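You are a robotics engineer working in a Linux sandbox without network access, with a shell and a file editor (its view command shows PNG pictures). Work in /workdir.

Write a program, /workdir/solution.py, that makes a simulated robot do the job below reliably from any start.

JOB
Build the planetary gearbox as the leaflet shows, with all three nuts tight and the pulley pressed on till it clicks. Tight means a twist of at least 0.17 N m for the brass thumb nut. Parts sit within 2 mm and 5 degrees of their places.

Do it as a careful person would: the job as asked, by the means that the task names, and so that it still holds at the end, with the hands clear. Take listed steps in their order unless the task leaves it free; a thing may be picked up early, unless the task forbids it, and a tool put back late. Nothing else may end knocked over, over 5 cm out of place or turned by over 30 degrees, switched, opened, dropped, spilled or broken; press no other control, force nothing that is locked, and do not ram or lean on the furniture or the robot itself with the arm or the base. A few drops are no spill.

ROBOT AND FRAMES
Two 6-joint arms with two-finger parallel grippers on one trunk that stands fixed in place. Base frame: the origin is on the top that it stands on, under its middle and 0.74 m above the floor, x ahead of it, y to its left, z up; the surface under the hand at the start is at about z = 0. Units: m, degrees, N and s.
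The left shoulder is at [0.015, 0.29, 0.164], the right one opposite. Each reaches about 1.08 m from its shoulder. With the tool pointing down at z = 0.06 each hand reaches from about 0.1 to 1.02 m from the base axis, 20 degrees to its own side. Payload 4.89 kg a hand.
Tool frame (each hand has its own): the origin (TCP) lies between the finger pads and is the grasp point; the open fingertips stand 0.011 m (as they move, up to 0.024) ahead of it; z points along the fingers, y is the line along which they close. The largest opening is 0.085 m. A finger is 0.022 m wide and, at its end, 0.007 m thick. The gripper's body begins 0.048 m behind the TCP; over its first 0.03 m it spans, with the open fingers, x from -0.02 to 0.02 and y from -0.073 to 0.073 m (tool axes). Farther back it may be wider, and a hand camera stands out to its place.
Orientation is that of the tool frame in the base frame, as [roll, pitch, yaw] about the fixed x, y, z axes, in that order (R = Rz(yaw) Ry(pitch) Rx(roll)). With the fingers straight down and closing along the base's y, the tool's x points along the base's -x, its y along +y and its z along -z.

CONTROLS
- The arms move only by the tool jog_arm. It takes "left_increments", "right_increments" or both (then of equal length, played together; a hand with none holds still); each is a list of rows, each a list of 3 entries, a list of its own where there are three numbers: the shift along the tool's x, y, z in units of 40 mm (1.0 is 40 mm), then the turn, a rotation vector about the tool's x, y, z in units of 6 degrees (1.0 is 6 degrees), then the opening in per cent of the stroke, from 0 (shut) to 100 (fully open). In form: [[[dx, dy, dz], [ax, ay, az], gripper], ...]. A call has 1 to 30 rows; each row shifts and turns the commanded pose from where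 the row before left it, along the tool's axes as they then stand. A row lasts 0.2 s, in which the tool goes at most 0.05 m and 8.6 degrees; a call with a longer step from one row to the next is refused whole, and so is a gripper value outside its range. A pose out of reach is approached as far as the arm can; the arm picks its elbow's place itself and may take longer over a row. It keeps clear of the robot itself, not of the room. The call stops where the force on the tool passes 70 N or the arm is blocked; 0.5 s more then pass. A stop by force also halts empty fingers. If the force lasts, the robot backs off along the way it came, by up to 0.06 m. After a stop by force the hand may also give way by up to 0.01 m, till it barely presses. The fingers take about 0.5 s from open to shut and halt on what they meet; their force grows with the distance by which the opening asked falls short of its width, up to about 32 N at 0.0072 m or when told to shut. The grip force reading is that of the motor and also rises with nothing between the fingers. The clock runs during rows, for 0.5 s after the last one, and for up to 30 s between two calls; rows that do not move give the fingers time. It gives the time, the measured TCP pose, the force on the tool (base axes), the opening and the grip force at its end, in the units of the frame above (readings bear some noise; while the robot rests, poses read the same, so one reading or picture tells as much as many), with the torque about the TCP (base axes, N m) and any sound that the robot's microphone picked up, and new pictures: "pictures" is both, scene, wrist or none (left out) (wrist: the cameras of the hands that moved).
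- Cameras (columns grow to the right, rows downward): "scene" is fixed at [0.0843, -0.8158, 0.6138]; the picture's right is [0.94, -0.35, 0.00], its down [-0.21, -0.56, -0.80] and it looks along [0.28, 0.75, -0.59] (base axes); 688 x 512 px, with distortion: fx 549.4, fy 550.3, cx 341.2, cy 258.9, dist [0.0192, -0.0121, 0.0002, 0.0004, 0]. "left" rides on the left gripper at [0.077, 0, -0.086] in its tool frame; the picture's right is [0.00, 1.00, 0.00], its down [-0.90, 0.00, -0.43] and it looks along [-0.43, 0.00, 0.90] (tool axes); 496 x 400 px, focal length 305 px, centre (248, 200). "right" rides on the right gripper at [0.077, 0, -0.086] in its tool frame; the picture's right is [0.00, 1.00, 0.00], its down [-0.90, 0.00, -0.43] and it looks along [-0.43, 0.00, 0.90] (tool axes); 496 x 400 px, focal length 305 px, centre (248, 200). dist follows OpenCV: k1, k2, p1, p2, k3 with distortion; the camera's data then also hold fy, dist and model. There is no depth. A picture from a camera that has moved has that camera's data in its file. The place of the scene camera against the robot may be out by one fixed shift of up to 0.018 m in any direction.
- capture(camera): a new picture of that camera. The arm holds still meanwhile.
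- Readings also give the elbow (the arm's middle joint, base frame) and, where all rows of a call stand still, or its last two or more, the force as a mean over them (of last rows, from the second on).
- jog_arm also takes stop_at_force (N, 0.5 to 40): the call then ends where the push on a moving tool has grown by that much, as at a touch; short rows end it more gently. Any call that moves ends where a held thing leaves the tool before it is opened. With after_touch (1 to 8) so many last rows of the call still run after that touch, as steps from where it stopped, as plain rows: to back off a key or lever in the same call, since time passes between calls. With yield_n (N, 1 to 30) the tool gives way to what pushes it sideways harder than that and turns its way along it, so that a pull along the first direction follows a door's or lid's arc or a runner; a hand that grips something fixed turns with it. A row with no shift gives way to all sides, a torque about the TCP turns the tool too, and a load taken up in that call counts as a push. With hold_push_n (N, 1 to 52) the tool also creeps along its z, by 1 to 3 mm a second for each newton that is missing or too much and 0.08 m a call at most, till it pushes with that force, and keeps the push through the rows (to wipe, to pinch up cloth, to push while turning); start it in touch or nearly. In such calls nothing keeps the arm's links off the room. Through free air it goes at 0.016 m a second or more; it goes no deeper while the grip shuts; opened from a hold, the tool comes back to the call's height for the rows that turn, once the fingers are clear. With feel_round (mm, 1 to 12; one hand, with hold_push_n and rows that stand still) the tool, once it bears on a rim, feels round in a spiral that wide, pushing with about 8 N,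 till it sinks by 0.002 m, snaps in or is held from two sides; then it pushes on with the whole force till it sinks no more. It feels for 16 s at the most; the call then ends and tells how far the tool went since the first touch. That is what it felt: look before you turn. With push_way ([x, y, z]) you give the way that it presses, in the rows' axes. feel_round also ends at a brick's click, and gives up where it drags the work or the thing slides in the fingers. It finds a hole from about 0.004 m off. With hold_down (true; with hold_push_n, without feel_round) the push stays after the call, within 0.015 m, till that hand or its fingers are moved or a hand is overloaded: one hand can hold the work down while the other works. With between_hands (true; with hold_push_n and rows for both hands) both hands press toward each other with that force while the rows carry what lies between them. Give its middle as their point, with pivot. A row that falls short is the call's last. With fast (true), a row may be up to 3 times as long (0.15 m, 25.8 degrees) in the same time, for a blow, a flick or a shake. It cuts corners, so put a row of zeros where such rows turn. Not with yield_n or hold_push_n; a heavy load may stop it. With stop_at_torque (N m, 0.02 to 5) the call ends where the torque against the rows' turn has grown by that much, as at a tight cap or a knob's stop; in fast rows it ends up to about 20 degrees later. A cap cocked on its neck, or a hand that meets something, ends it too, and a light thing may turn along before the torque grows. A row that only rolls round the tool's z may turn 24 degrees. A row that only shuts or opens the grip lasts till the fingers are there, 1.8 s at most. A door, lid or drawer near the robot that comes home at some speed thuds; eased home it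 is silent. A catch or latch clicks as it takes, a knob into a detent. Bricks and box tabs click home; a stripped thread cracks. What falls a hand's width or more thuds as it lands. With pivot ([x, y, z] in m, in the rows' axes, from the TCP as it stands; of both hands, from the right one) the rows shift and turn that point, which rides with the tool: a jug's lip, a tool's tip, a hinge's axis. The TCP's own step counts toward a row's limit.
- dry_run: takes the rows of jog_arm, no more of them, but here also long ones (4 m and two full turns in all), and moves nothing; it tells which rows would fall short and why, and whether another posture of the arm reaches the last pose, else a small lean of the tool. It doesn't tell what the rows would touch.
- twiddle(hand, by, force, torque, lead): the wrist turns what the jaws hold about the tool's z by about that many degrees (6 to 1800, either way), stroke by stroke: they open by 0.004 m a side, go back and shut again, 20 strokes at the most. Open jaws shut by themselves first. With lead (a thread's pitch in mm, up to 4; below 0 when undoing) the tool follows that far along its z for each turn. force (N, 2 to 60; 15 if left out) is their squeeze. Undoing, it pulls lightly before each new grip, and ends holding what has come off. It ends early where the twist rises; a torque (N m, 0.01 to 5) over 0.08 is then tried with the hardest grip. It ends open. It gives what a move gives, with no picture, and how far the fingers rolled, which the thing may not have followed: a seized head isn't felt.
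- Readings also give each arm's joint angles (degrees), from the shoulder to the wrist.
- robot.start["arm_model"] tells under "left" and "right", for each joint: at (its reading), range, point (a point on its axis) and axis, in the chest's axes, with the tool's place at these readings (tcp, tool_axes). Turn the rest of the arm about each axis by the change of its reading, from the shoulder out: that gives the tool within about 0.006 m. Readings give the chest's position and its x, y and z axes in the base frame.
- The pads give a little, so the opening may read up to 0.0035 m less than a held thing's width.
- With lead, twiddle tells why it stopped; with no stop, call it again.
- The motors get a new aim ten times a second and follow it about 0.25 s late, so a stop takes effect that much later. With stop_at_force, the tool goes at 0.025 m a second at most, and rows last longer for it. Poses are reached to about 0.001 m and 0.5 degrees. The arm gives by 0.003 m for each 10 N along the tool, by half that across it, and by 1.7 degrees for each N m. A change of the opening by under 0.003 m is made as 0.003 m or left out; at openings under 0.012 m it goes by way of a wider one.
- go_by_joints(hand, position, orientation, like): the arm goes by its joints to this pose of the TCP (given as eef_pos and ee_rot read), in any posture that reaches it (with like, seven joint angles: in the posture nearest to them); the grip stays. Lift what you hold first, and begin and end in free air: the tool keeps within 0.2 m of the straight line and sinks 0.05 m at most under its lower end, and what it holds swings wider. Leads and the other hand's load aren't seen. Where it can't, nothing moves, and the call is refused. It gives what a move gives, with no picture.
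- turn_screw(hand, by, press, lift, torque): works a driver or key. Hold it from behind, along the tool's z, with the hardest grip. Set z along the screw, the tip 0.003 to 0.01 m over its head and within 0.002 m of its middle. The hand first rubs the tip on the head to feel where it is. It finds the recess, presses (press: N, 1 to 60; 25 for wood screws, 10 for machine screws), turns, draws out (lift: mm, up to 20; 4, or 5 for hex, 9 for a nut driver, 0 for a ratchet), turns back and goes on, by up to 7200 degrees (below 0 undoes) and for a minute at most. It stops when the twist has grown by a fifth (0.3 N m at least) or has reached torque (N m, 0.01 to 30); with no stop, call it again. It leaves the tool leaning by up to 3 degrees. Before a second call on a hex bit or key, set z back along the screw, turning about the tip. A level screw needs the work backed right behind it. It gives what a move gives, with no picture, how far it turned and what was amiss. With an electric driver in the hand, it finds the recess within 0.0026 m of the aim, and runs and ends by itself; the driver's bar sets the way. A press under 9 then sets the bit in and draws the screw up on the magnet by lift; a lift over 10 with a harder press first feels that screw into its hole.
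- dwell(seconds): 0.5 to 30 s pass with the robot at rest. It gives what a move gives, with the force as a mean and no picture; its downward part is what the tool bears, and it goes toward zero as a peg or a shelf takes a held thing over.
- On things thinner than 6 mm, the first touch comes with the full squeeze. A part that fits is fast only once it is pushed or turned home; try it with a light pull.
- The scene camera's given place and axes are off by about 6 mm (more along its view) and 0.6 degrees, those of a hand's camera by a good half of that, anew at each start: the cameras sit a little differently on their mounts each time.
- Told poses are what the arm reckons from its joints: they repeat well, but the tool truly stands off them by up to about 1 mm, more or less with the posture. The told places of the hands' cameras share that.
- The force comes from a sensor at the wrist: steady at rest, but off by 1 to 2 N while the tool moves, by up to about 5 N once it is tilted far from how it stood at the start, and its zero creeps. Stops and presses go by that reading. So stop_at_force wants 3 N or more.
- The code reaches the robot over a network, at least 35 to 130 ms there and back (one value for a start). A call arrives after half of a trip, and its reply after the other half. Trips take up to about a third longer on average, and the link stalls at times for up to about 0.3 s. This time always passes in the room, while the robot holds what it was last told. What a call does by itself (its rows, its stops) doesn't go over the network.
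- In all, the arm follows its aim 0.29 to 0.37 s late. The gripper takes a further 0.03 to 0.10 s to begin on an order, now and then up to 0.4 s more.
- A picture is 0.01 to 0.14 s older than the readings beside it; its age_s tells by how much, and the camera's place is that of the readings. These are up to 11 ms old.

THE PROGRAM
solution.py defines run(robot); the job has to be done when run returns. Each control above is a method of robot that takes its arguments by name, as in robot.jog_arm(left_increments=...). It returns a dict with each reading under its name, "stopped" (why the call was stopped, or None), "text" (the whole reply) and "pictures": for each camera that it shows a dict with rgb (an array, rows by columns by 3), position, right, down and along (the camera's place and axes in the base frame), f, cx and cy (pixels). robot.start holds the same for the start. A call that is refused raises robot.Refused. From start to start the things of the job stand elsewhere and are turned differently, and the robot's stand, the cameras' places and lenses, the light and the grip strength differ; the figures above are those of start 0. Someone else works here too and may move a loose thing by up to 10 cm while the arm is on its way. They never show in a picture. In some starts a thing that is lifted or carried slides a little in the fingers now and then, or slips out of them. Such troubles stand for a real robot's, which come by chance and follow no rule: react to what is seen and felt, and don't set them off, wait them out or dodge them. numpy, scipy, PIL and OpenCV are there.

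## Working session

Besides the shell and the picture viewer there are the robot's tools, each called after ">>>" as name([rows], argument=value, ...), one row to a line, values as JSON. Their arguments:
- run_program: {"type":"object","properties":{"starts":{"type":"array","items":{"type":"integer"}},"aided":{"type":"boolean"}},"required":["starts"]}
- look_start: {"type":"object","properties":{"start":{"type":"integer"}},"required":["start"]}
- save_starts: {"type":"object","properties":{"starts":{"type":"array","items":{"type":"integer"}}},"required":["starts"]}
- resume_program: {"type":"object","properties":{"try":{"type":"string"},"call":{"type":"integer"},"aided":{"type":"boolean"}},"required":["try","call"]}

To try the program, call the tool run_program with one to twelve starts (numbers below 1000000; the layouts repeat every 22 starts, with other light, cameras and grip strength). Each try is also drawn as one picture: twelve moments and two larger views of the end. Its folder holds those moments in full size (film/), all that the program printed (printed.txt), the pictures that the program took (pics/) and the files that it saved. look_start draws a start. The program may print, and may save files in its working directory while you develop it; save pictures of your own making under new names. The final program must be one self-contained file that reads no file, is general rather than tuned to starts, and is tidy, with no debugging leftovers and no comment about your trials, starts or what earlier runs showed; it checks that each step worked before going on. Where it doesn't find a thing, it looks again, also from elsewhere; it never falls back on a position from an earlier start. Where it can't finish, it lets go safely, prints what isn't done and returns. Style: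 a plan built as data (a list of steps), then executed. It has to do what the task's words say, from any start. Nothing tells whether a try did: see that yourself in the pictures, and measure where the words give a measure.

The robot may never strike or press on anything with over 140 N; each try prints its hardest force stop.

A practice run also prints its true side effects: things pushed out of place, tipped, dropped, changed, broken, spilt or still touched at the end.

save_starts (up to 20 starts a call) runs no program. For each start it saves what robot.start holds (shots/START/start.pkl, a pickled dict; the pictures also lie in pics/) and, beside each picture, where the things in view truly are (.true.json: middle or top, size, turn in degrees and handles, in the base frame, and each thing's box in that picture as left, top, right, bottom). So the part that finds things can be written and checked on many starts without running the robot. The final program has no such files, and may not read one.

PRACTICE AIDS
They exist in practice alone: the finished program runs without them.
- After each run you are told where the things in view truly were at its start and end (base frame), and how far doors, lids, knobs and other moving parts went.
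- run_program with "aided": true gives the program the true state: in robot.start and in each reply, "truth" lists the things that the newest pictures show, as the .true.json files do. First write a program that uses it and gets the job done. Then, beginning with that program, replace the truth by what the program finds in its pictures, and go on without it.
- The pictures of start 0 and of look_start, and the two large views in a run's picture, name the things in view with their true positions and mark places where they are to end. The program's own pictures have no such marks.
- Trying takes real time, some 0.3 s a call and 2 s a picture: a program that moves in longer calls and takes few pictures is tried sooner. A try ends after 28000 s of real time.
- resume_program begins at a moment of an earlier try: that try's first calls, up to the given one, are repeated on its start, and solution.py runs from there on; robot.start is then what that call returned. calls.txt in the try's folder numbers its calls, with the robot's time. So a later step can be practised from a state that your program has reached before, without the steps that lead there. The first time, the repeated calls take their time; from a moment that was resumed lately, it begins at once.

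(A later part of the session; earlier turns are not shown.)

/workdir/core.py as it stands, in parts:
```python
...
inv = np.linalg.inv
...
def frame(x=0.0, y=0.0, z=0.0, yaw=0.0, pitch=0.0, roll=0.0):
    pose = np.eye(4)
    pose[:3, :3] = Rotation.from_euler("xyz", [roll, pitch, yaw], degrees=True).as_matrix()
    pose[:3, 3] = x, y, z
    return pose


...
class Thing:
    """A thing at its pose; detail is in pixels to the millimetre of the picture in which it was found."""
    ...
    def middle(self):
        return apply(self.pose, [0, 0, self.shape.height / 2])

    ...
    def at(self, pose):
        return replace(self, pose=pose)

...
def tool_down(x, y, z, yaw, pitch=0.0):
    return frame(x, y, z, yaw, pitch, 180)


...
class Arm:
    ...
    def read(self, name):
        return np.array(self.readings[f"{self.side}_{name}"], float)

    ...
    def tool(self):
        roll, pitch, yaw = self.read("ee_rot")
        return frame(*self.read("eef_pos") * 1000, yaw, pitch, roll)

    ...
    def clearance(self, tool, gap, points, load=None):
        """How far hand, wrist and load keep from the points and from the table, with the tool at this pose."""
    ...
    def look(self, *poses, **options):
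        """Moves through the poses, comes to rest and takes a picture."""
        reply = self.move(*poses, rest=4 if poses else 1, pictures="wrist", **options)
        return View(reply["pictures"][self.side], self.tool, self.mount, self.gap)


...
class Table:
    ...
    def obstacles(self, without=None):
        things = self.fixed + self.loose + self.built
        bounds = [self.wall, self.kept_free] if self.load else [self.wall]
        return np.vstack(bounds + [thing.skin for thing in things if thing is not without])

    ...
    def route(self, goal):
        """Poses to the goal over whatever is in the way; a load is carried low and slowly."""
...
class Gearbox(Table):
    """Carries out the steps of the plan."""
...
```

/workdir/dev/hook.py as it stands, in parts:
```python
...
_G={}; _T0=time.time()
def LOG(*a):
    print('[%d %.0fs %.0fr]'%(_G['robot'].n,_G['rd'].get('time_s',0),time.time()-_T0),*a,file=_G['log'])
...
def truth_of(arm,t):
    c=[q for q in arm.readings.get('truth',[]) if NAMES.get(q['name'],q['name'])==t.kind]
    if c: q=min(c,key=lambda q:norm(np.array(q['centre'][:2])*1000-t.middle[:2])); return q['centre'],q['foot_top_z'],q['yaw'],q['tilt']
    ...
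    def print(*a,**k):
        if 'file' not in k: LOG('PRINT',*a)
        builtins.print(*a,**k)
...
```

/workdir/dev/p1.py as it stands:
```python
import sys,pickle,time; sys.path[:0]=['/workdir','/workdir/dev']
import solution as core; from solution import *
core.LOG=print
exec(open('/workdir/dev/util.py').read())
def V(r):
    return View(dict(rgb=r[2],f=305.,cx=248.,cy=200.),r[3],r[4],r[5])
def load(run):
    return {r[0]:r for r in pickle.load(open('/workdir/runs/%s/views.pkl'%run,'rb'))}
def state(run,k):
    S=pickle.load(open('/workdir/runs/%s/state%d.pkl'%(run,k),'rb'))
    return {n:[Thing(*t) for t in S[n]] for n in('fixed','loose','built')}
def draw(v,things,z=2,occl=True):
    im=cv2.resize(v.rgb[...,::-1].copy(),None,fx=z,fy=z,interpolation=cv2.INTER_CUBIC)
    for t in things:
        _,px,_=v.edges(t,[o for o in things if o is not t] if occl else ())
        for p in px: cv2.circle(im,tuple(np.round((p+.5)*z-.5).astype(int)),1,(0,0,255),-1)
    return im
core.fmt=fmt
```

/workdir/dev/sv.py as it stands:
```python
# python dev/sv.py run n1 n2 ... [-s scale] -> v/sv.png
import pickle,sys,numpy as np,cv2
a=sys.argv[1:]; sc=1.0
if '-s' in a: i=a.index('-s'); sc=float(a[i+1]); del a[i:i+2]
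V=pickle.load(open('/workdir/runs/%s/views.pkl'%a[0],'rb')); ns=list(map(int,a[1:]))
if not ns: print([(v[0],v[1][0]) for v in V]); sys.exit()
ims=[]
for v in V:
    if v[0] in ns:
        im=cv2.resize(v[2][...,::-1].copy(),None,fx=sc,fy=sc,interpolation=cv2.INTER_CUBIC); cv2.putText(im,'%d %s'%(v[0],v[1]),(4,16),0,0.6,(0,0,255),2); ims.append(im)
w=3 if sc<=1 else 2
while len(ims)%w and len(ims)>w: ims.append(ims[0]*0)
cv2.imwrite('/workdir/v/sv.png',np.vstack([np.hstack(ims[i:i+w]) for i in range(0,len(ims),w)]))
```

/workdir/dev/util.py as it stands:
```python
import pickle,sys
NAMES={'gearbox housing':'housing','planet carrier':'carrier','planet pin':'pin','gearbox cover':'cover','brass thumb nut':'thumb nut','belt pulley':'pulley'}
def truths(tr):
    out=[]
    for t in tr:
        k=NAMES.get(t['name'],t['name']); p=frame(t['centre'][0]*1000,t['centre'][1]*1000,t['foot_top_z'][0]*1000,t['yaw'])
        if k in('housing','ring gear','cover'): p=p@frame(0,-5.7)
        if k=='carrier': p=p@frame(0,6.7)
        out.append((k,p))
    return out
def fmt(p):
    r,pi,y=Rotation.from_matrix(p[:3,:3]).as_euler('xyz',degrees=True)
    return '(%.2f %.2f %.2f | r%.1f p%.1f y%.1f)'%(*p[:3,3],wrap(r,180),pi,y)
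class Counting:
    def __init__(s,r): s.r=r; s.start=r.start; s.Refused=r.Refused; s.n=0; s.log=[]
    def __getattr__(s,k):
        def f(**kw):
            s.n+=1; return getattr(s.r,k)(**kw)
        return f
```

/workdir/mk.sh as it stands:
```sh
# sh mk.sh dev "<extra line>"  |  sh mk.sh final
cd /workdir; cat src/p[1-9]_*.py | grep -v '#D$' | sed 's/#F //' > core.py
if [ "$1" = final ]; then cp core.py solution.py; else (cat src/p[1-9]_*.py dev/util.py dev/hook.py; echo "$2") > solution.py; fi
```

```bash
cd /workdir && grep -n "=====" runs/026_start338/log.txt | tail -8; awk '/===== 11 /,0' runs/026_start338/log.txt | cut -c1-330 | head -40; python3 dev/sv.py 026_start338 | cut -c1-1500
```

```text
68:[88 237s 262r] ===== 4 pin
82:[101 267s 290r] ===== 5 pin
93:[113 294s 321r] ===== 6 pin
104:[127 320s 347r] ===== 7 ring gear
124:[165 406s 428r] ===== 8 planet gear
135:[177 432s 456r] ===== 9 planet gear
156:[201 476s 528r] ===== 10 planet gear
167:[215 505s 571r] ===== 11 sun gear
[215 505s 571r] ===== 11 sun gear
[215 505s 571r] sun phases [106.  81.  25.]
[215 505s 571r] sun phases [106.  81.  25.]
[217 510s 575r] found [('sun gear', '(466.21 -89.72 0.00 | r0.0 p0.0 y11.8)', np.float64(0.53))]
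[218 510s 576r] hold left (466.21 -89.72 51.70 | r0.0 p0.0 y146.8) 12 14 direct part (466.21 -89.72 0.00 | r0.0 p0.0 y11.8)
[221 516s 580r] grip 12.0 30.4 err (-0.42 -0.30 0.10 | r-0.2 p0.1 y-0.1) None
[221 516s 580r] sun phases [106.  81.  25.]
[222 521s 586r] held (0.33 0.00 51.60 | r-0.2 p-0.1 y135.1) best (1.96 0.07 51.60 | r-0.2 p-0.1 y135.8) other (-14.76 -0.75 50.91 | r-17.8 p15.7 y132.4) [0.13 0.32] None [259.2  84.5 114.7]
[222 521s 586r] gearbox by ring gear (0.31 -0.03 0.00 | r0.0 p0.0 y0.0) 0.67
[222 521s 586r] carrier (-0.39 0.33 1.00 | r0.0 p0.0 y5.4)
[222 521s 587r] sun phases [95. 70. 60.]
[225 526s 603r] lowered (0.23 -0.11 -17.90 | r0.1 p0.1 y0.1) [-2.1  0.4 -0.4]
[226 530s 619r] rubbed 0.7 (0.57 0.52 -2.30 | r0.3 p-0.3 y0.4) [-4.7  1.3  5. ]
[227 531s 625r] lowered (-0.31 0.37 -15.60 | r-0.2 p0.1 y-0.2) [-1.1 -0.5 -0.7]
[228 534s 641r] rubbed 0.7 (-0.83 0.59 -4.80 | r-0.1 p0.0 y0.2) [-4.2  0.6  3.3]
[229 535s 647r] lowered (1.06 0.13 -9.20 | r0.1 p0.0 y-0.2) [-0.9  0.3 -1.4]
[230 539s 661r] rubbed 0.7 (-0.13 0.86 -3.70 | r-0.1 p0.1 y-0.3) [-7.8  0.6  5.2]
[231 540s 666r] lowered (2.44 0.61 -4.29 | r0.4 p0.4 y0.4) [-4.2 -0.8 -0.6]
[232 543s 680r] rubbed 0.7 (2.88 -1.23 -9.38 | r-0.2 p-0.9 y0.6) [-0.6 -0.2  4.1]
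[233 545s 684r] lowered (0.37 1.00 4.40 | r-0.2 p0.1 y-0.3) [-0.6  0.6 -1.3]
[236 550s 691r] gearbox by ring gear (0.20 -0.63 0.00 | r0.0 p0.0 y0.0) 0.68
[236 550s 691r] carrier (-0.17 1.10 1.00 | r0.0 p0.0 y6.2)
[236 550s 692r] placed (-0.78 -0.29 0.00 | r0.1 p-0.0 y0.4) 0.33 None
[237 557s 696r] gearbox by ring gear (-0.23 -0.26 0.00 | r0.0 p0.0 y-0.1) 0.68
[237 557s 697r] carrier (-0.16 0.95 1.00 | r0.0 p0.0 y7.6)
[237 557s 697r] placed (0.25 -0.10 0.00 | r-0.2 p0.1 y-2.7) 0.28 None
[238 561s 700r] gearbox by ring gear (0.08 -0.00 0.00 | r0.0 p0.0 y0.0) 0.71
[238 561s 700r] carrier (0.00 1.07 1.00 | r0.0 p0.0 y6.4)
[238 561s 701r] placed (0.78 -0.34 -0.01 | r0.2 p0.0 y-2.2) 0.24 None
[239 566s 704r] gearbox by ring gear (0.06 -0.07 0.00 | r0.0 p0.0 y-0.0) 0.68
[239 566s 704r] carrier (-0.20 0.73 1.00 | r0.0 p0.0 y7.8)
[239 566s 704r] placed (-0.22 0.22 -0.02 | r-0.3 p0.2 y1.8) 0.22 None
[250 608s 739r] found []
[250 608s 739r] found []
[250 608s 739r] found []
[250 608s 740r] found [('shaft rest', '(311.07 169.54 0.00 | r0.0 p0.0 y90.0)', np.float64(0.78)), ('thumb nut', '(296.25 -17.56 0.00 | r0.0 p0.0 y0.1)', np.float64(0.76))]
[250 608s 740r] found [('thumb nut', '(296.42 -18.57 0.00 | r0.0 p0.0 y-0.0)', np.float64(0.74))]
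[250 608s 740r] found [('cover', '(443.21 -398.26 -0.00 | r0.0 p0.0 y68.3)', np.float64(0.73)), ('pulley', '(461.52 -240.96 0.00 | r0.0 p0.0 y1.1)', np.float64(0.63))]
[250 608s 741r] found [('cover', '(443.15 -396.45 0.00 | r0.0 p0.0 y68.2)', np.float64(0.75)), ('pulley', '(461.43 -238.07 0.00 | r0.0 p0.0 y0.6)', np.float64(0.68)), ('thumb nut', '(312.89 -182.33 0.00 | r0.0 p0.0 y-0.0)', np.float64(0.68)), ('thumb nut', '(311.57 -131.52 0.00 | r0.0 p0.0 y0.1)', np.float64(0.7))]
[250 608s 741r] found [('pulley', '(462.67 -240.06 0.00 | r0.0 p0.0 y-0.5)', np.float64(0.71))]
[(4, 'l'), (5, 'l'), (6, 'l'), (7, 'l'), (9, 'r'), (10, 'r'), (11, 'r'), (12, 'r'), (13, 'r'), (14, 'r'), (15, 'r'), (16, 'r'), (18, 'l'), (19, 'l'), (20, 'l'), (21, 'l'), (23, 'l'), (34, 'l'), (35, 'l'), (37, 'l'), (38, 'l'), (40, 'l'), (41, 'l'), (43, 'l'), (54, 'l'), (62, 'l'), (64, 'l'), (69, 'l'), (74, 'l'), (76, 'l'), (81, 'l'), (88, 'l'), (90, 'l'), (95, 'l'), (100, 'l'), (101, 'l'), (103, 'l'), (108, 'l'), (113, 'l'), (115, 'l'), (120, 'l'), (127, 'l'), (130, 'r'), (143, 'l'), (148, 'l'), (155, 'l'), (160, 'l'), (165, 'l'), (167, 'l'), (172, 'l'), (177, 'l'), (179, 'l'), (185, 'l'), (187, 'l'), (192, 'l'), (201, 'l'), (203, 'l'), (208, 'l'), (215, 'l'), (217, 'l'), (222, 'l'), (236, 'l'), (237, 'l'), (238, 'l'), (239, 'l'), (240, 'l'), (241, 'l'), (242, 'l'), (243, 'l'), (244, 'l'), (246, 'r'), (247, 'r'), (248, 'r'), (249, 'r'), (250, 'r'), (251, 'r'), (252, 'r'), (253, 'r'), (254, 'r'), (256, 'l'), (257, 'l'), (258, 'l'), (259, 'l'), (262, 'r'), (272, 'r'), (273, 'r'), (274, 'r'), (275, 'r'), (276, 'r'), (277, 'r'), (279, 'l'), (280, 'l'), (281, 'l'), (282, 'l'), (283, 'l')]
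```

```bash
cd /workdir && python3 dev/sv.py 026_start338 217 222 236 237 -s 1.5
```

```text
(no output)
```

View /workdir/v/sv.png

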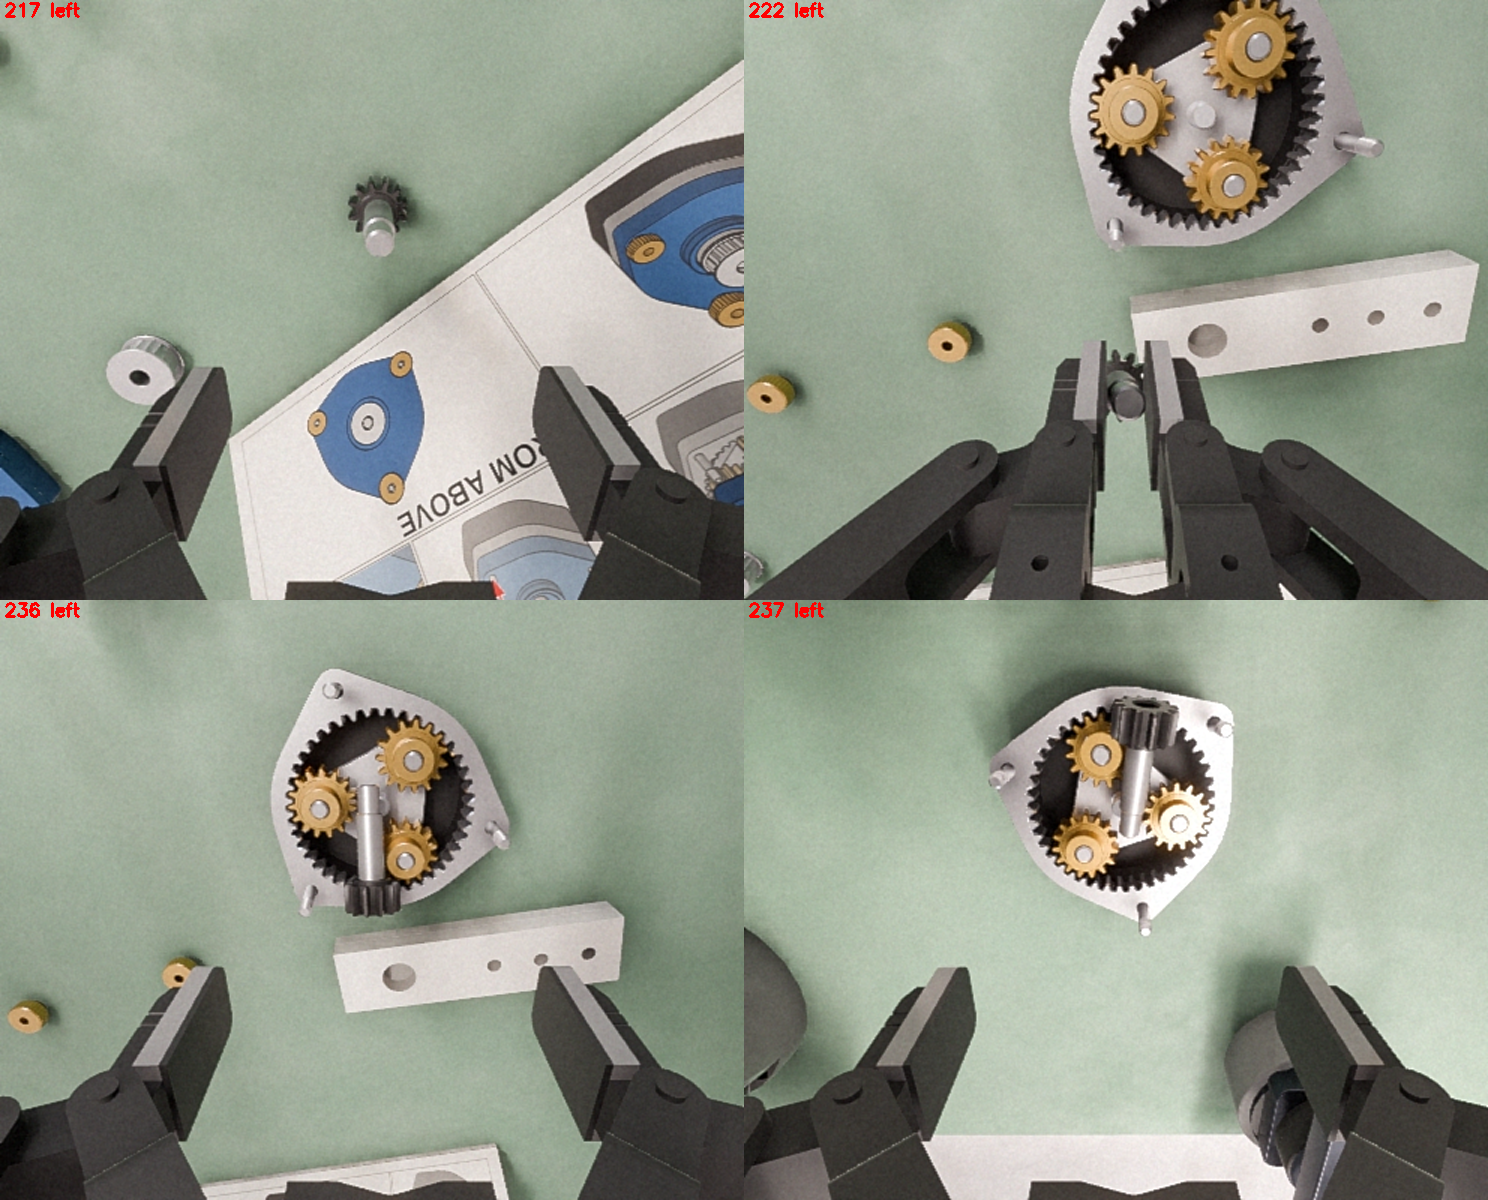

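```bash
cd /workdir && for f in runs/*/log.txt; do grep -B12 "SLIP" $f | grep -E "grip |SLIP" | awk -v f=$(dirname $f) '/grip/{g=$2} /SLIP/{print f, "grip at",g, $0}' | cut -c1-330; done
```

```text
runs/015_start2 grip at 97s [26 99s 143r] SLIP large bearing (308.32 50.19 85.20 | r0.1 p0.4 y49.9) gearbox [14. 80. 57.] ['stopped in row 11 (left hand): the held thing left the tool; the commanded pose is now the measured one']
runs/016_start6 grip at 174s [62 176s 214r] SLIP carrier (200.59 34.21 63.60 | r0.2 p-0.1 y38.0) gearbox [-120.   47.   50.] ['stopped in row 6 (left hand): the held thing left the tool; the commanded pose is now the measured one']
runs/016_start6 grip at 265s [106 267s 317r] SLIP pin (348.10 61.19 65.40 | r0.3 p-0.2 y11.1) gearbox [28. 74. 46.] ['stopped in row 9 (left hand): the held thing left the tool; the commanded pose is now the measured one']
runs/017_start15 grip at 220s [83 223s 257r] SLIP pin (351.90 20.29 31.90 | r0.4 p0.2 y-28.9) gearbox [174.  94.  12.] ['stopped in row 13 (left hand): the held thing left the tool; the commanded pose is now the measured one']
runs/017_start8 grip at 106s [27 108s 123r] SLIP housing (144.74 222.71 64.60 | r-0.1 p-0.4 y92.2) gearbox [] ['stopped in row 5 (left hand): the held thing left the tool; the commanded pose is now the measured one']
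runs/017_start8 grip at 125s [36 127s 144r] SLIP housing (140.65 214.67 64.33 | r-0.1 p-0.3 y94.2) gearbox [] ['stopped in row 4 (left hand): the held thing left the tool; the commanded pose is now the measured one']
runs/017_start8 grip at 145s [45 147s 164r] SLIP housing (129.37 213.71 63.60 | r-0.1 p-0.4 y97.4) gearbox [] ['stopped in row 4 (left hand): the held thing left the tool; the commanded pose is now the measured one']
runs/017_start8 grip at 165s [54 168s 186r] SLIP housing (117.28 212.70 63.74 | r0.3 p-0.6 y99.1) gearbox [] ['stopped in row 5 (left hand): the held thing left the tool; the commanded pose is now the measured one']
runs/017_start8 grip at 186s [63 187s 207r] SLIP housing (110.79 205.35 63.72 | r0.2 p-0.1 y104.0) gearbox [] ['stopped in row 4 (left hand): the held thing left the tool; the commanded pose is now the measured one']
runs/017_start8 grip at 205s [72 208s 230r] SLIP housing (121.12 141.31 48.26 | r-0.2 p-0.1 y106.6) gearbox [] ['stopped in row 8 (left hand): the held thing left the tool; the commanded pose is now the measured one']
runs/017_start8 grip at 290s [93 292s 317r] SLIP housing (132.65 126.08 63.64 | r0.1 p-0.2 y-0.5) gearbox [] ['stopped in row 5 (left hand): the held thing left the tool; the commanded pose is now the measured one']
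runs/017_start8 grip at 309s [102 310s 336r] SLIP housing (147.27 127.67 63.82 | r-0.1 p-0.2 y111.0) gearbox [] ['stopped in row 5 (left hand): the held thing left the tool; the commanded pose is now the measured one']
runs/017_start8 grip at 328s [111 330s 355r] SLIP housing (163.82 116.39 72.28 | r0.0 p-0.1 y101.1) gearbox [] ['stopped in row 6 (left hand): the held thing left the tool; the commanded pose is now the measured one']
runs/017_start8 grip at 347s [120 349s 376r] SLIP housing (160.20 103.98 69.52 | r0.0 p0.1 y105.3) gearbox [] ['stopped in row 5 (left hand): the held thing left the tool; the commanded pose is now the measured one']
runs/017_start8 grip at 368s [129 370s 394r] SLIP housing (154.86 93.60 72.24 | r0.1 p-0.2 y105.1) gearbox [] ['stopped in row 5 (left hand): the held thing left the tool; the commanded pose is now the measured one']
runs/017_start8 grip at 389s [138 390s 414r] SLIP housing (146.86 100.36 72.42 | r0.0 p-0.1 y106.6) gearbox [] ['stopped in row 5 (left hand): the held thing left the tool; the commanded pose is now the measured one']
runs/021_start199 grip at 499s [211 501s 512r] SLIP thumb nut (403.63 -25.06 48.90 | r-0.2 p0.3 y15.8) gearbox [101. -52.  21.] ['stopped in row 6 (right hand): the held thing left the tool; the commanded pose is now the measured one']
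runs/021_start199 grip at 613s [271 617s 641r] SLIP pulley (234.74 68.89 96.80 | r0.2 p0.3 y-10.6) gearbox [-68.  41.  70.] ['stopped in row 14 (right hand): the held thing left the tool; the commanded pose is now the measured one']
runs/021_start217 grip at 404s [175 406s 436r] SLIP planet gear (380.85 206.36 15.40 | r0.2 p-0.1 y-4.6) gearbox [142. 155.  -8.] ['stopped in row 5 (left hand): the held thing left the tool; the commanded pose is now the measured one']
runs/021_start217 grip at 532s [238 534s 561r] SLIP thumb nut (242.13 -42.02 49.00 | r-0.0 p0.4 y12.8) gearbox [  4. -95.  21.] ['stopped in row 9 (right hand): the held thing left the tool; the commanded pose is now the measured one']
runs/021_start217 grip at 656s [298 658s 691r] SLIP pulley (316.96 16.19 97.70 | r-0.4 p0.2 y18.1) gearbox [ 79. -36.  71.] ['stopped in row 8 (right hand): the held thing left the tool; the commanded pose is now the measured one']
runs/026_start334 grip at 215s [86 217s 228r] SLIP pin (389.90 98.56 56.80 | r0.2 p-0.1 y-17.4) gearbox [73. 48. 37.] ['head pan, tilt: [-3.5, 64.9]', 'stopped in row 7 (left hand): the held thing left the tool; the commanded pose is now the measured one']
runs/026_start334 grip at 1144s [320 1151s 2057r] SLIP small bearing (315.19 48.29 95.10 | r-0.4 p0.1 y-25.4) gearbox [-0. -1. 66.] ['head pan, tilt: [-3.5, 64.9]', 'stopped in row 7 (right hand): the held thing left the tool; the commanded pose is now the measured one']
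runs/026_start338 grip at 441s [184 442s 467r] SLIP planet gear (341.49 98.32 40.30 | r-0.2 p-0.1 y-2.9) gearbox [142. -27.  17.] ['stopped in row 4 (left hand): the held thing left the tool; the commanded pose is now the measured one']
runs/026_start340 grip at 489s [214 491s 694r] SLIP cover (305.49 -82.95 85.90 | r-0.3 p0.2 y63.7) gearbox [ -29. -129.   65.] ['stopped in row 9 (right hand): the held thing left the tool; the commanded pose is now the measured one']
runs/026_start351 grip at  [127 305s 376r] SLIP ring gear (272.89 147.39 78.69 | r-0.3 p0.3 y141.9) gearbox [-0. -1. 51.] ['head pan, tilt: [-3.9, 63.0]', 'stopped in row 13 (left hand): the held thing left the tool; the commanded pose is now the measured one']
```

```bash
cd /workdir && awk '/===== 7 /,0' runs/026_start351/log.txt | cut -c1-260 | head -40; echo; awk '/===== 16 /,0' runs/026_start334/log.txt | cut -c1-260 | head -14
```

```text
[106 258s 276r] ===== 7 ring gear
[108 261s 280r] found [('ring gear', '(135.04 44.13 0.00 | r0.0 p0.0 y81.2)', np.float64(0.73))]
[109 261s 280r] hold left (166.93 83.80 27.36 | r0.0 p0.0 y141.2) 23.2 14 direct part (135.04 44.13 0.00 | r0.0 p0.0 y81.2)
[112 267s 284r] grip 23.2 22.4 err (0.23 0.07 -0.24 | r0.0 p0.4 y-0.1) None
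[113 272s 289r] held (-0.33 -50.90 27.60 | r-0.3 p-0.2 y60.1) best (2.01 -51.68 26.86 | r-1.3 p-0.8 y60.3) other (-0.04 -51.74 28.27 | r-4.2 p-1.9 y60.2) [0.3  0.33] None [369.7 132.2  91.2]
[113 272s 289r] gearbox by housing (-0.31 0.28 0.00 | r0.0 p0.0 y0.1) 0.63
[113 272s 289r] carrier (0.12 0.01 1.00 | r0.0 p0.0 y0.1)
[116 278s 306r] lowered (-0.16 -0.47 -31.90 | r-0.0 p0.0 y0.1) [ 1.9 -2.1 -4.9]
[117 281s 315r] rubbed 0.7 (0.35 0.19 -10.50 | r0.2 p-0.1 y-0.0) [ 0.2 -4.5 -1.9]
[118 283s 318r] lowered (0.04 -0.44 -14.80 | r-0.2 p0.1 y0.2) [ 2.2 -2.7 -8. ]
[119 286s 324r] rubbed 0.7 (-0.19 -0.06 -8.27 | r0.2 p0.6 y0.0) [ 0.8  0.7 -0.4]
[120 288s 328r] lowered (0.11 -0.27 -4.10 | r0.3 p0.1 y0.2) [ 0.5  0.  -2.5]
[121 291s 337r] rubbed 0.7 (-0.24 -0.18 -0.30 | r0.0 p0.0 y-0.0) [ 0.6  0.3 -0.3]
[122 292s 340r] lowered (-0.08 -0.35 -4.00 | r0.2 p0.1 y0.2) [ 0.6 -0.6 -2.4]
[123 295s 350r] rubbed 1.4 (0.11 -0.45 -0.72 | r0.1 p0.2 y0.3) [-2.2 -3.1  6.1]
[124 296s 352r] lowered (-0.05 0.09 -3.10 | r0.3 p-0.1 y-0.0) [ 0.6 -0.6 -1.9]
[125 301s 367r]    said ['the left tool went since the first touch: [-0.0005, -0.0001, -0.0004]', 'stopped in row 3 (left hand): it sank and bears again, or is held from two sides; the commanded pose is now the measured one']
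[125 301s 367r] felt (0.35 0.16 -2.80 | r-0.0 p-0.3 y0.6) ['the left tool went since the first touch: [-0.0005, -0.0001, -0.0004]', 'head pan, tilt: [-3.9, 63.0]', 'stopped in row 3 (left hand): it sank and bears again, or is held from two sides; the commanded
[126 302s 370r] lowered (0.18 0.30 -2.80 | r-0.0 p-0.3 y0.7) [ 1.2  0.  -2.8]
[127 305s 376r]    said ['stopped in row 13 (left hand): the held thing left the tool; the commanded pose is now the measured one']
[127 305s 376r] SLIP ring gear (272.89 147.39 78.69 | r-0.3 p0.3 y141.9) gearbox [-0. -1. 51.] ['head pan, tilt: [-3.9, 63.0]', 'stopped in row 13 (left hand): the held thing left the tool; the commanded pose is now the measured one']
[128 309s 379r] found [('planet gear', '(344.31 255.91 0.00 | r0.0 p0.0 y1.2)', np.float64(0.62)), ('small bearing', '(280.34 -148.07 -0.00 | r0.0 p0.0 y-0.1)', np.float64(0.76)), ('sun gear', '(304.16 8.89 0.00 | r0.0 p0.0 y-0.8)', np.float64(0.56)), ('thumb 
[128 309s 379r]   lies None
[128 309s 379r] PRINT While trying to seat the ring gear: the ring gear slipped out of the fingers.
[139 350s 412r] found [('planet gear', '(343.53 256.49 0.00 | r0.0 p0.0 y1.1)', np.float64(0.71)), ('planet gear', '(539.09 379.33 0.00 | r0.0 p0.0 y-6.0)', np.float64(0.61))]
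[139 350s 413r] found [('shaft rest', '(259.89 320.22 0.00 | r0.0 p0.0 y89.9)', np.float64(0.88)), ('planet gear', '(170.98 375.29 0.00 | r0.0 p0.0 y-14.8)', np.float64(0.5)), ('planet gear', '(539.14 378.57 0.00 | r0.0 p0.0 y-6.8)', np.float64(0.65)), ('plane
[139 350s 413r] found [('planet gear', '(344.45 255.90 0.00 | r0.0 p0.0 y1.1)', np.float64(0.61)), ('thumb nut', '(392.45 -106.02 -0.00 | r0.0 p0.0 y0.0)', np.float64(0.8)), ('thumb nut', '(399.77 -10.68 0.00 | r0.0 p0.0 y0.5)', np.float64(0.8))]
[139 350s 413r] found [('planet gear', '(344.59 255.95 0.00 | r0.0 p0.0 y0.9)', np.float64(0.6)), ('sun gear', '(303.88 9.21 0.00 | r0.0 p0.0 y-0.2)', np.float64(0.6)), ('thumb nut', '(391.68 -106.35 0.00 | r0.0 p0.0 y0.1)', np.float64(0.8)), ('thumb nut', '(3
[139 350s 414r] found [('planet gear', '(344.16 255.32 0.00 | r0.0 p0.0 y1.2)', np.float64(0.64))]
[139 350s 414r] found [('pulley', '(396.20 -192.65 0.00 | r0.0 p0.0 y2.4)', np.float64(0.69)), ('thumb nut', '(629.88 -448.42 0.00 | r0.0 p0.0 y0.0)', np.float64(0.46))]
[139 350s 415r] found [('cover', '(114.57 -240.61 0.00 | r0.0 p0.0 y31.9)', np.float64(0.66)), ('pulley', '(397.12 -192.52 0.00 | r0.0 p0.0 y1.5)', np.float64(0.58)), ('small bearing', '(281.63 -149.20 0.00 | r0.0 p0.0 y0.8)', np.float64(0.69)), ('thumb nut', 
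[139 350s 415r] found [('pulley', '(395.94 -193.15 0.00 | r0.0 p0.0 y0.3)', np.float64(0.75)), ('thumb nut', '(399.39 -10.71 0.00 | r0.0 p0.0 y-0.1)', np.float64(0.69)), ('thumb nut', '(392.48 -106.60 0.00 | r0.0 p0.0 y0.5)', np.float64(0.78))]
[139 350s 416r] found [('pulley', '(396.31 -192.88 0.00 | r0.0 p0.0 y0.2)', np.float64(0.66)), ('small bearing', '(281.14 -149.17 0.00 | r0.0 p0.0 y0.1)', np.float64(0.75)), ('thumb nut', '(400.31 -10.37 0.00 | r0.0 p0.0 y-0.1)', np.float64(0.75)), ('thumb nut
[139 350s 416r] found [('cover', '(114.02 -241.02 0.00 | r0.0 p0.0 y32.6)', np.float64(0.73)), ('small bearing', '(280.94 -149.61 0.00 | r0.0 p0.0 y1.3)', np.float64(0.69)), ('thumb nut', '(55.65 -108.81 0.00 | r0.0 p0.0 y0.5)', np.float64(0.75)), ('sun gear',
[148 385s 442r] found [('pulley', '(395.92 -192.86 0.00 | r0.0 p0.0 y0.7)', np.float64(0.86)), ('thumb nut', '(399.79 -10.62 0.00 | r0.0 p0.0 y-0.2)', np.float64(0.72)), ('thumb nut', '(392.54 -106.43 0.00 | r0.0 p0.0 y0.2)', np.float64(0.72)), ('thumb nut', '
[148 385s 442r] found [('pulley', '(396.26 -192.88 0.00 | r0.0 p0.0 y-0.5)', np.float64(0.69)), ('small bearing', '(281.07 -149.17 0.00 | r0.0 p0.0 y0.5)', np.float64(0.72)), ('thumb nut', '(400.15 -10.27 0.00 | r0.0 p0.0 y0.1)', np.float64(0.73)), ('sun gear'
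[148 385s 443r] found [('cover', '(113.55 -241.09 0.00 | r0.0 p0.0 y32.5)', np.float64(0.72)), ('pulley', '(395.87 -193.40 0.00 | r0.0 p0.0 y0.2)', np.float64(0.58)), ('thumb nut', '(55.14 -108.51 0.00 | r0.0 p0.0 y0.5)', np.float64(0.74)), ('small bearing', '
[148 385s 444r] found [('small bearing', '(281.47 -149.15 0.00 | r0.0 p0.0 y1.1)', np.float64(0.71)), ('thumb nut', '(56.03 -108.50 0.00 | r0.0 p0.0 y0.2)', np.float64(0.75))]
[148 385s 444r] found [('planet gear', '(539.44 379.73 0.00 | r0.0 p0.0 y-6.0)', np.float64(0.59)), ('thumb nut', '(399.65 -9.98 0.00 | r0.0 p0.0 y0.6)', np.float64(0.78))]
[148 385s 445r] found [('shaft rest', '(260.02 320.68 0.00 | r0.0 p0.0 y89.8)', np.float64(0.9)), ('planet gear', '(343.94 256.12 0.00 | r0.0 p0.0 y0.8)', np.float64(0.52)), ('planet gear', '(538.77 379.25 0.00 | r0.0 p0.0 y-5.7)', np.float64(0.55)), ('sun gea

[312 1133s 2034r] ===== 16 small bearing
[314 1136s 2038r] found [('pulley', '(227.33 -99.31 0.00 | r0.0 p0.0 y1.4)', np.float64(0.75)), ('small bearing', '(148.27 -15.14 0.00 | r0.0 p0.0 y1.6)', np.float64(0.74))]
[315 1136s 2039r] hold right (148.27 -15.14 29.70 | r0.0 p0.0 y-43.5) 32 14 direct part (148.27 -15.14 0.00 | r0.0 p0.0 y1.5)
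[318 1144s 2046r] grip 31.7 30.3 err (-0.43 -0.06 0.20 | r0.0 p0.0 y0.1) None
[319 1148s 2052r] held (0.43 0.00 29.50 | r0.0 p0.0 y-45.1) best (0.29 -0.06 29.50 | r0.0 p0.0 y-45.1) other (-0.45 -0.02 30.50 | r0.0 p-0.4 y-45.1) [0.8 0.8] None [241.7  28.5 109.9]
[319 1148s 2052r] gearbox by cover (-0.55 0.11 0.00 | r0.0 p0.0 y-0.8) 0.68
[320 1151s 2057r]    said ['stopped in row 7 (right hand): the held thing left the tool; the commanded pose is now the measured one']
[320 1151s 2057r] SLIP small bearing (315.19 48.29 95.10 | r-0.4 p0.1 y-25.4) gearbox [-0. -1. 66.] ['head pan, tilt: [-3.5, 64.9]', 'stopped in row 7 (right hand): the held thing left the tool; the commanded pose is now the measured one']
[321 1155s 2062r] found []
[321 1155s 2062r]   lies None
[321 1155s 2062r] PRINT While trying to seat the small bearing: the small bearing slipped out of the fingers.
[332 1197s 2097r] found []
[332 1197s 2097r] found []
[332 1197s 2097r] found []
```

```bash
cd /workdir && cat > /tmp/a.py <<'E'
import sys; sys.path.insert(0,'/workdir/dev')
from p1 import *
for k in range(1,12):
    S=state('026_start338',k)
    print(k,[(t.kind,t.middle.round().tolist(),round(t.score,2)) for t in S['loose'] if t.kind=='shaft rest'], len(S['loose']))
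print([(t.kind,t.middle.round().tolist(),round(t.score,2)) for t in S['loose']+S['fixed']])
E
python3 /tmp/a.py; cat runs/026_start338/printed.txt | head -30
```

```text
1 [('shaft rest', [311.0, 170.0, 11.0], np.float64(0.76))] 18
2 [('shaft rest', [311.0, 170.0, 11.0], np.float64(0.76))] 17
3 [('shaft rest', [311.0, 170.0, 11.0], np.float64(0.76))] 16
4 [('shaft rest', [311.0, 170.0, 11.0], np.float64(0.76))] 15
5 [('shaft rest', [311.0, 170.0, 11.0], np.float64(0.76))] 14
6 [('shaft rest', [311.0, 170.0, 11.0], np.float64(0.76))] 13
7 [('shaft rest', [311.0, 170.0, 11.0], np.float64(0.76))] 12
8 [('shaft rest', [311.0, 170.0, 11.0], np.float64(0.76))] 11
9 [('shaft rest', [311.0, 170.0, 11.0], np.float64(0.76))] 10
10 [('shaft rest', [311.0, 170.0, 11.0], np.float64(0.82))] 9
11 [('shaft rest', [311.0, 170.0, 11.0], np.float64(0.82))] 8
[('cover', [444.0, -398.0, 14.0], np.float64(0.77)), ('pulley', [462.0, -240.0, 8.0], np.float64(0.84)), ('small bearing', [238.0, -186.0, 5.0], np.float64(0.83)), ('thumb nut', [296.0, -17.0, 7.0], np.float64(0.79)), ('shaft rest', [311.0, 170.0, 11.0], np.float64(0.82)), ('thumb nut', [313.0, -132.0, 7.0], np.float64(0.78)), ('thumb nut', [314.0, -183.0, 7.0], np.float64(0.72)), ('sun gear', [468.0, -91.0, 30.0], np.float64(0.54)), ('stand', [0.0, 0.0, 190.0], 0.0), ('leaflet', [512.0, -32.0, 0.0], 0.0), ('leaflet foot', [512.0, -32.0, 0.0], 0.0)]
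While trying to stand the housing: the pin is not where it was.
While trying to stand the housing: the pin is not where it was.
While trying to stand the housing: the pin is not where it was.
While trying to seat the planet gear: the planet gear slipped out of the fingers.
Stopped: no sun gear is to be seen. Not done: seat the sun gear, seat the cover, screw the thumb nut, screw the thumb nut, screw the thumb nut, seat the small bearing, seat the pulley, press the pulley.
```

```bash
cd /workdir && sed -n 218,226p runs/026_start338/calls.txt | cut -c1-1800; sed -n 1,40p dev/reh.py
```

```text
218 510.0 s dry_run
219 511.7 s jog_arm
220 514.6 s jog_arm
221 515.8 s jog_arm
222 520.8 s jog_arm
223 523.8 s jog_arm
224 525.0 s jog_arm
225 526.3 s jog_arm
226 529.6 s jog_arm
# offline rehearsal of the planning with perfect sight: python reh.py [layouts] [-d seed] (seed: parts moved / toppled)
import sys; sys.path[:0]=['/workdir','/workdir/dev']
import core, pickle, glob, re, time, os
from core import *
exec(open('/workdir/dev/util.py').read())
LAY=pickle.load(open('/workdir/dev/layouts.pkl','rb'))
EXTRA={0:(592,-62,0,310,170),1:(581,130,2,310,220),2:(602,-84,0,310,170),3:(614,-10,1,310,170),4:(614,5,0,310,220),5:(606,97,2,310,270),6:(536,118,-1,260,270),7:(610,-11,-1,310,170),8:(608,-26,3.5,310,170),9:(606,-55,0,310,170),10:(609,75,-3,310,270),11:(571,-38,0,260,220),12:(602,-15,-5,310,220),13:(602,-40,0,310,170),14:(613,123,-1,310,270),15:(618,76,1,310,220),16:(604,56,-5,310,220),17:(608,61,-4,310,270),18:(610,0,0,310,220),19:(570,0,0,260,270),20:(562,64,-2,260,220),21:(538,108,0,260,320)}
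PUL={8:(462,-240),13:(168,-193),16:(441,-80),17:(422,-24)}
MORE={}
class Rob:
    class Refused(Exception): pass
    def dry_run(s,**k): return dict(text='every row is in reach')
def put(arm,T):
    ro,pi,y=Rotation.from_matrix(T[:3,:3]).as_euler('xyz',degrees=True)
    arm.readings[arm.side+'_ee_rot']=[ro,pi,y]; arm.readings[arm.side+'_eef_pos']=T[:3,3]/1000
G=None; NOTE=[]; CHECK=False
def jog(self,*poses,**o):
    if self.opening>0: self.readings[self.side+'_grip_width']=self.opening/1000
    if CHECK and len(poses)>2:
        pts=G.obstacles(); way=[self.tool,*poses]
        worst=min(self.clearance(between(a,b,s),self.gap,pts,G.load)[0] for a,b in zip(way[1:],way[2:]) for s in (.5,1))
        rad=min(self.polar(p)[0] for p in way); own=min(self.own_side(p[:3,3]) for p in way); top=max(p[2,3] for p in way)
        if worst<2 or rad<240 or own<-15 or top>380: NOTE.append('<path %.0f r%.0f o%.0f z%.0f>'%(worst,rad,own,top))
    if poses: put(self,poses[-1])
    if self.opening==0: self.readings[self.side+'_grip_width']=getattr(G,'want',0)/1000
    return dict(stopped=None)
Arm.jog=jog; Arm.look=lambda s,*p,**o:(s.move(*p),None)[1]
class Reh(Gearbox):
    def inspect(s,hold):
        part=hold.part
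        s.look_from(s.station(hold) if hasattr(s,'station') else nudged(hold.tool, part.middle - hold.tool[:3, 3]) @ frame(-25, 0, -85 - part.shape.radius / 2))
        return min(s.loose,key=lambda t:norm(t.middle-part.middle))
    def pick(s,part,hold):
        s.want=hold.width; NOTE.append(s.arm.side[0]+('' if hold.landing is None else '~%d'%round(180-lean_of(hold.tool)))+('' if part.kind==s.now else '(%s)'%part.kind)); super().pick(part,hold)
    def held_in(s,v): return True
    def measure(s,v): return True
    def confirm(s,p): s.built.append(p); return True
    def push_home(s,step,home):
        put(s.arm,home); a=s.arm.clearance(home,s.width+7,np.vstack([t.skin for t in s.fixed+s.loose]))[0]
        if a<3: NOTE.append('<seat %.0f>'%a)
```

```bash
cd /workdir && cat > /tmp/a.py <<'E'
import sys; sys.path.insert(0,'/workdir/dev')
from p1 import *
S=pickle.load(open('runs/026_start338/state11.pkl','rb'))
class Rob:
    start=pickle.load(open('/workdir/shots/0/start.pkl','rb'))
g=Gearbox(Rob())
for k in('fixed','loose','built'): setattr(g,k,[Thing(*t) for t in S[k]])
g.wall=S['wall']; g.arm=g.arms[0]
g.loose=[t for t in g.loose if t.kind!='sun gear']
T=tool_down(466.21,-89.72,51.7,146.8)
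ro,pi,y=Rotation.from_matrix(T[:3,:3]).as_euler('xyz',degrees=True)
g.arm.readings['left_ee_rot']=[ro,pi,y]; g.arm.readings['left_eef_pos']=T[:3,3]/1000; g.arm.readings['left_grip_width']=0.012
g.load=Thing('sun gear',inv(T)@frame(466.21,-89.72,0,11.8)); g.width=12
D=load('026_start338'); goal=D[222][3]
for p in g.route(goal): print(fmt(p@g.load.pose), np.round(g.arm.clearance(p,12,g.obstacles(),g.load),1))
E
python3 /tmp/a.py
```

```text
(466.21 -89.72 16.00 | r0.0 p0.0 y11.8) [30. 16.]
(450.83 -79.66 16.00 | r0.0 p0.0 y13.2) [30. 16.]
(435.66 -69.37 16.00 | r0.0 p0.0 y14.7) [30. 16.]
(420.72 -58.85 16.00 | r0.0 p0.0 y16.1) [30. 16.]
(406.00 -48.10 16.00 | r0.0 p0.0 y17.6) [30. 16.]
(391.50 -37.12 16.00 | r0.0 p0.0 y19.1) [30. 16.]
(377.23 -25.91 16.00 | r0.1 p0.0 y20.7) [30. 16.]
(363.19 -14.49 16.00 | r0.1 p0.0 y22.2) [30. 16.]
(349.39 -2.85 16.00 | r0.1 p0.0 y23.8) [26.4 16. ]
(335.82 9.00 16.00 | r0.1 p0.0 y25.4) [18.9 16. ]
(322.49 21.07 16.00 | r0.1 p0.0 y27.1) [21. 16.]
(309.41 33.34 16.00 | r0.1 p0.0 y28.8) [28.7 16. ]
(296.56 45.81 20.93 | r0.1 p0.0 y30.6) [24.2 20.9]
(283.97 58.48 42.36 | r0.1 p0.0 y32.4) [25.3 42.3]
(271.62 71.34 63.75 | r0.1 p0.0 y34.3) [22.6 63.7]
(259.52 84.40 85.10 | r0.1 p0.0 y36.2) [18.2 85.1]
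(259.52 84.40 85.10 | r0.1 p0.0 y36.2) [18.2 85.1]
```

```bash
cd /workdir && cat > dev/t3.py <<'E'
def run(robot):
    import pickle
    r=Counting(robot); r.start=dict(r.start,arm_model=pickle.load(open('/workdir/shots/0/start.pkl','rb'))['arm_model'])
    _G.update(log=open('log.txt','w',buffering=1),robot=r,views=[])
    S=pickle.load(open('/workdir/runs/026_start338/state11.pkl','rb'))
    g=Gearbox(r); _G['rd']=g.arm.readings
    for k in('fixed','loose','built'): setattr(g,k,[Thing(*t) for t in S[k]])
    g.wall=S['wall']; g.arm=a=g.arms[0]; a.mount=S['left'][0]; a.opening=0
    g.loose=[t for t in g.loose if t.kind!='sun gear']
    g.load=Thing('sun gear',inv(a.tool)@frame(466.21,-89.72,0,11.8)); g.width=12
    goal=[v for v in pickle.load(open('/workdir/runs/026_start338/views.pkl','rb')) if v[0]==222][0][3]
    way=g.route(goal)
    for i in range(0,len(way),3):
        a.look(*way[i:i+3],step=32)
        LOG(fmt(a.tool@g.load.pose),a.read('wrist_force'),a.read('wrist_torque'),truth_of(a,g.load.at(a.tool@g.load.pose)))
    pickle.dump(_G['views'],open('views.pkl','wb'))
E
sh mk.sh dev "$(cat dev/t3.py)"
```

```text
(no output)
```

>>> resume_program(try="026_start338", call=221, aided=true)

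```text
start 338: the program ran to its end; ended at 529 s after 6 calls; force stops 0; side effects: gb sun is still touched; picture: runs/027_start338/film.png
truly, at the start (base frame, m): gearbox housing middle [0.113, 0.229, 0.034], turned 86.0 degrees; large bearing middle [0.232, 0.016, 0.006], turned -143.0 degrees; planet carrier middle [0.207, 0.103, 0.021], turned 17.0 degrees; planet pin middle [0.482, 0.235, 0.015], turned -107.0 degrees; planet gear middle [0.373, 0.09, 0.011], turned 30.0 degrees; planet pin middle [0.337, 0.289, 0.015], turned 68.0 degrees; planet gear middle [0.373, 0.196, 0.011], turned -70.0 degrees; planet gear middle [0.372, -0.067, 0.011], turned 102.0 degrees; ring gear middle [0.112, -0.106, 0.007], turned -79.0 degrees; sun gear middle [0.465, -0.09, 0.03], turned 8.0 degrees; gearbox cover middle [0.443, -0.403, 0.014], turned -172.0 degrees; small bearing middle [0.237, -0.186, 0.005], turned -111.0 degrees; brass thumb nut middle [0.295, -0.017, 0.007], turned 109.0 degrees; brass thumb nut middle [0.313, -0.182, 0.007], turned 32.0 degrees; brass thumb nut middle [0.312, -0.132, 0.007], turned -63.0 degrees; belt pulley middle [0.461, -0.24, 0.008], turned 164.0 degrees
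truly, at the end (base frame, m): gearbox housing middle [0.193, 0.125, 0.034], turned 102.0 degrees; planet carrier middle [0.205, 0.127, 0.022], turned 107.0 degrees; planet pin middle [0.179, 0.144, 0.039], turned -146.0 degrees; planet gear middle [0.193, 0.099, 0.041], turned 2.0 degrees; planet pin middle [0.192, 0.099, 0.039], turned -31.0 degrees; planet gear middle [0.179, 0.144, 0.041], turned -95.0 degrees; planet pin middle [0.224, 0.133, 0.039], turned 104.0 degrees; planet gear middle [0.224, 0.133, 0.041], turned 98.0 degrees; ring gear middle [0.2, 0.131, 0.037], turned -18.0 degrees; sun gear middle [0.272, 0.082, 0.101], turned 30.0 degrees; gearbox cover middle [0.443, -0.403, 0.014], turned -172.0 degrees; brass thumb nut middle [0.295, -0.017, 0.007], turned 109.0 degrees; brass thumb nut middle [0.313, -0.182, 0.007], turned 32.0 degrees; brass thumb nut middle [0.312, -0.132, 0.007], turned -63.0 degrees; belt pulley middle [0.461, -0.24, 0.008], turned 164.0 degrees; shaft rest middle [0.31, 0.17, 0.011], turned -90.0 degrees
```

```bash
cd /workdir && cat runs/027_start338/log.txt; python3 dev/sv.py 027_start338 1 2 3 4 5 6
```

```text
[1 518s 365r] (435.59 -69.63 16.00 | r0.0 p0.0 y14.8) [-0.5  0.9 -1. ] [-0.01 -0.09  0.  ] ([0.44, -0.073, 0.03], [0.0, 0.059], 5.0, 1)
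[2 520s 368r] (391.33 -37.09 16.40 | r-0.0 p0.1 y19.0) [ 0.2  0.7 -0.8] [-0.04 -0.02 -0.02] ([0.396, -0.04, 0.03], [0.0, 0.06], 9.0, 1)
[3 522s 370r] (350.04 -3.68 16.30 | r-0.6 p-0.1 y23.7) [ 0.4 -0.3  2.1] [-0.09 -0.05 -0.03] ([0.355, -0.006, 0.03], [0.0, 0.06], 14.0, 2)
[4 524s 373r] (308.63 34.40 16.10 | r0.3 p0.3 y28.8) [-0.3 -0.1 -0.8] [ 0.07 -0.03 -0.01] ([0.321, 0.029, 0.032], [-0.003, 0.067], 22.0, 29)
[5 527s 375r] (271.13 71.55 63.20 | r-0.1 p-0.1 y34.2) [-0.1  0.5 -1.7] [-0.03  0.   -0.02] ([0.284, 0.068, 0.079], [0.044, 0.114], 28.0, 29)
[6 529s 377r] (259.56 84.94 85.60 | r0.1 p-0.1 y36.0) [-0.2  0.2 -1.8] [ 0.   -0.03 -0.01] ([0.272, 0.082, 0.101], [0.066, 0.136], 30.0, 29)
```

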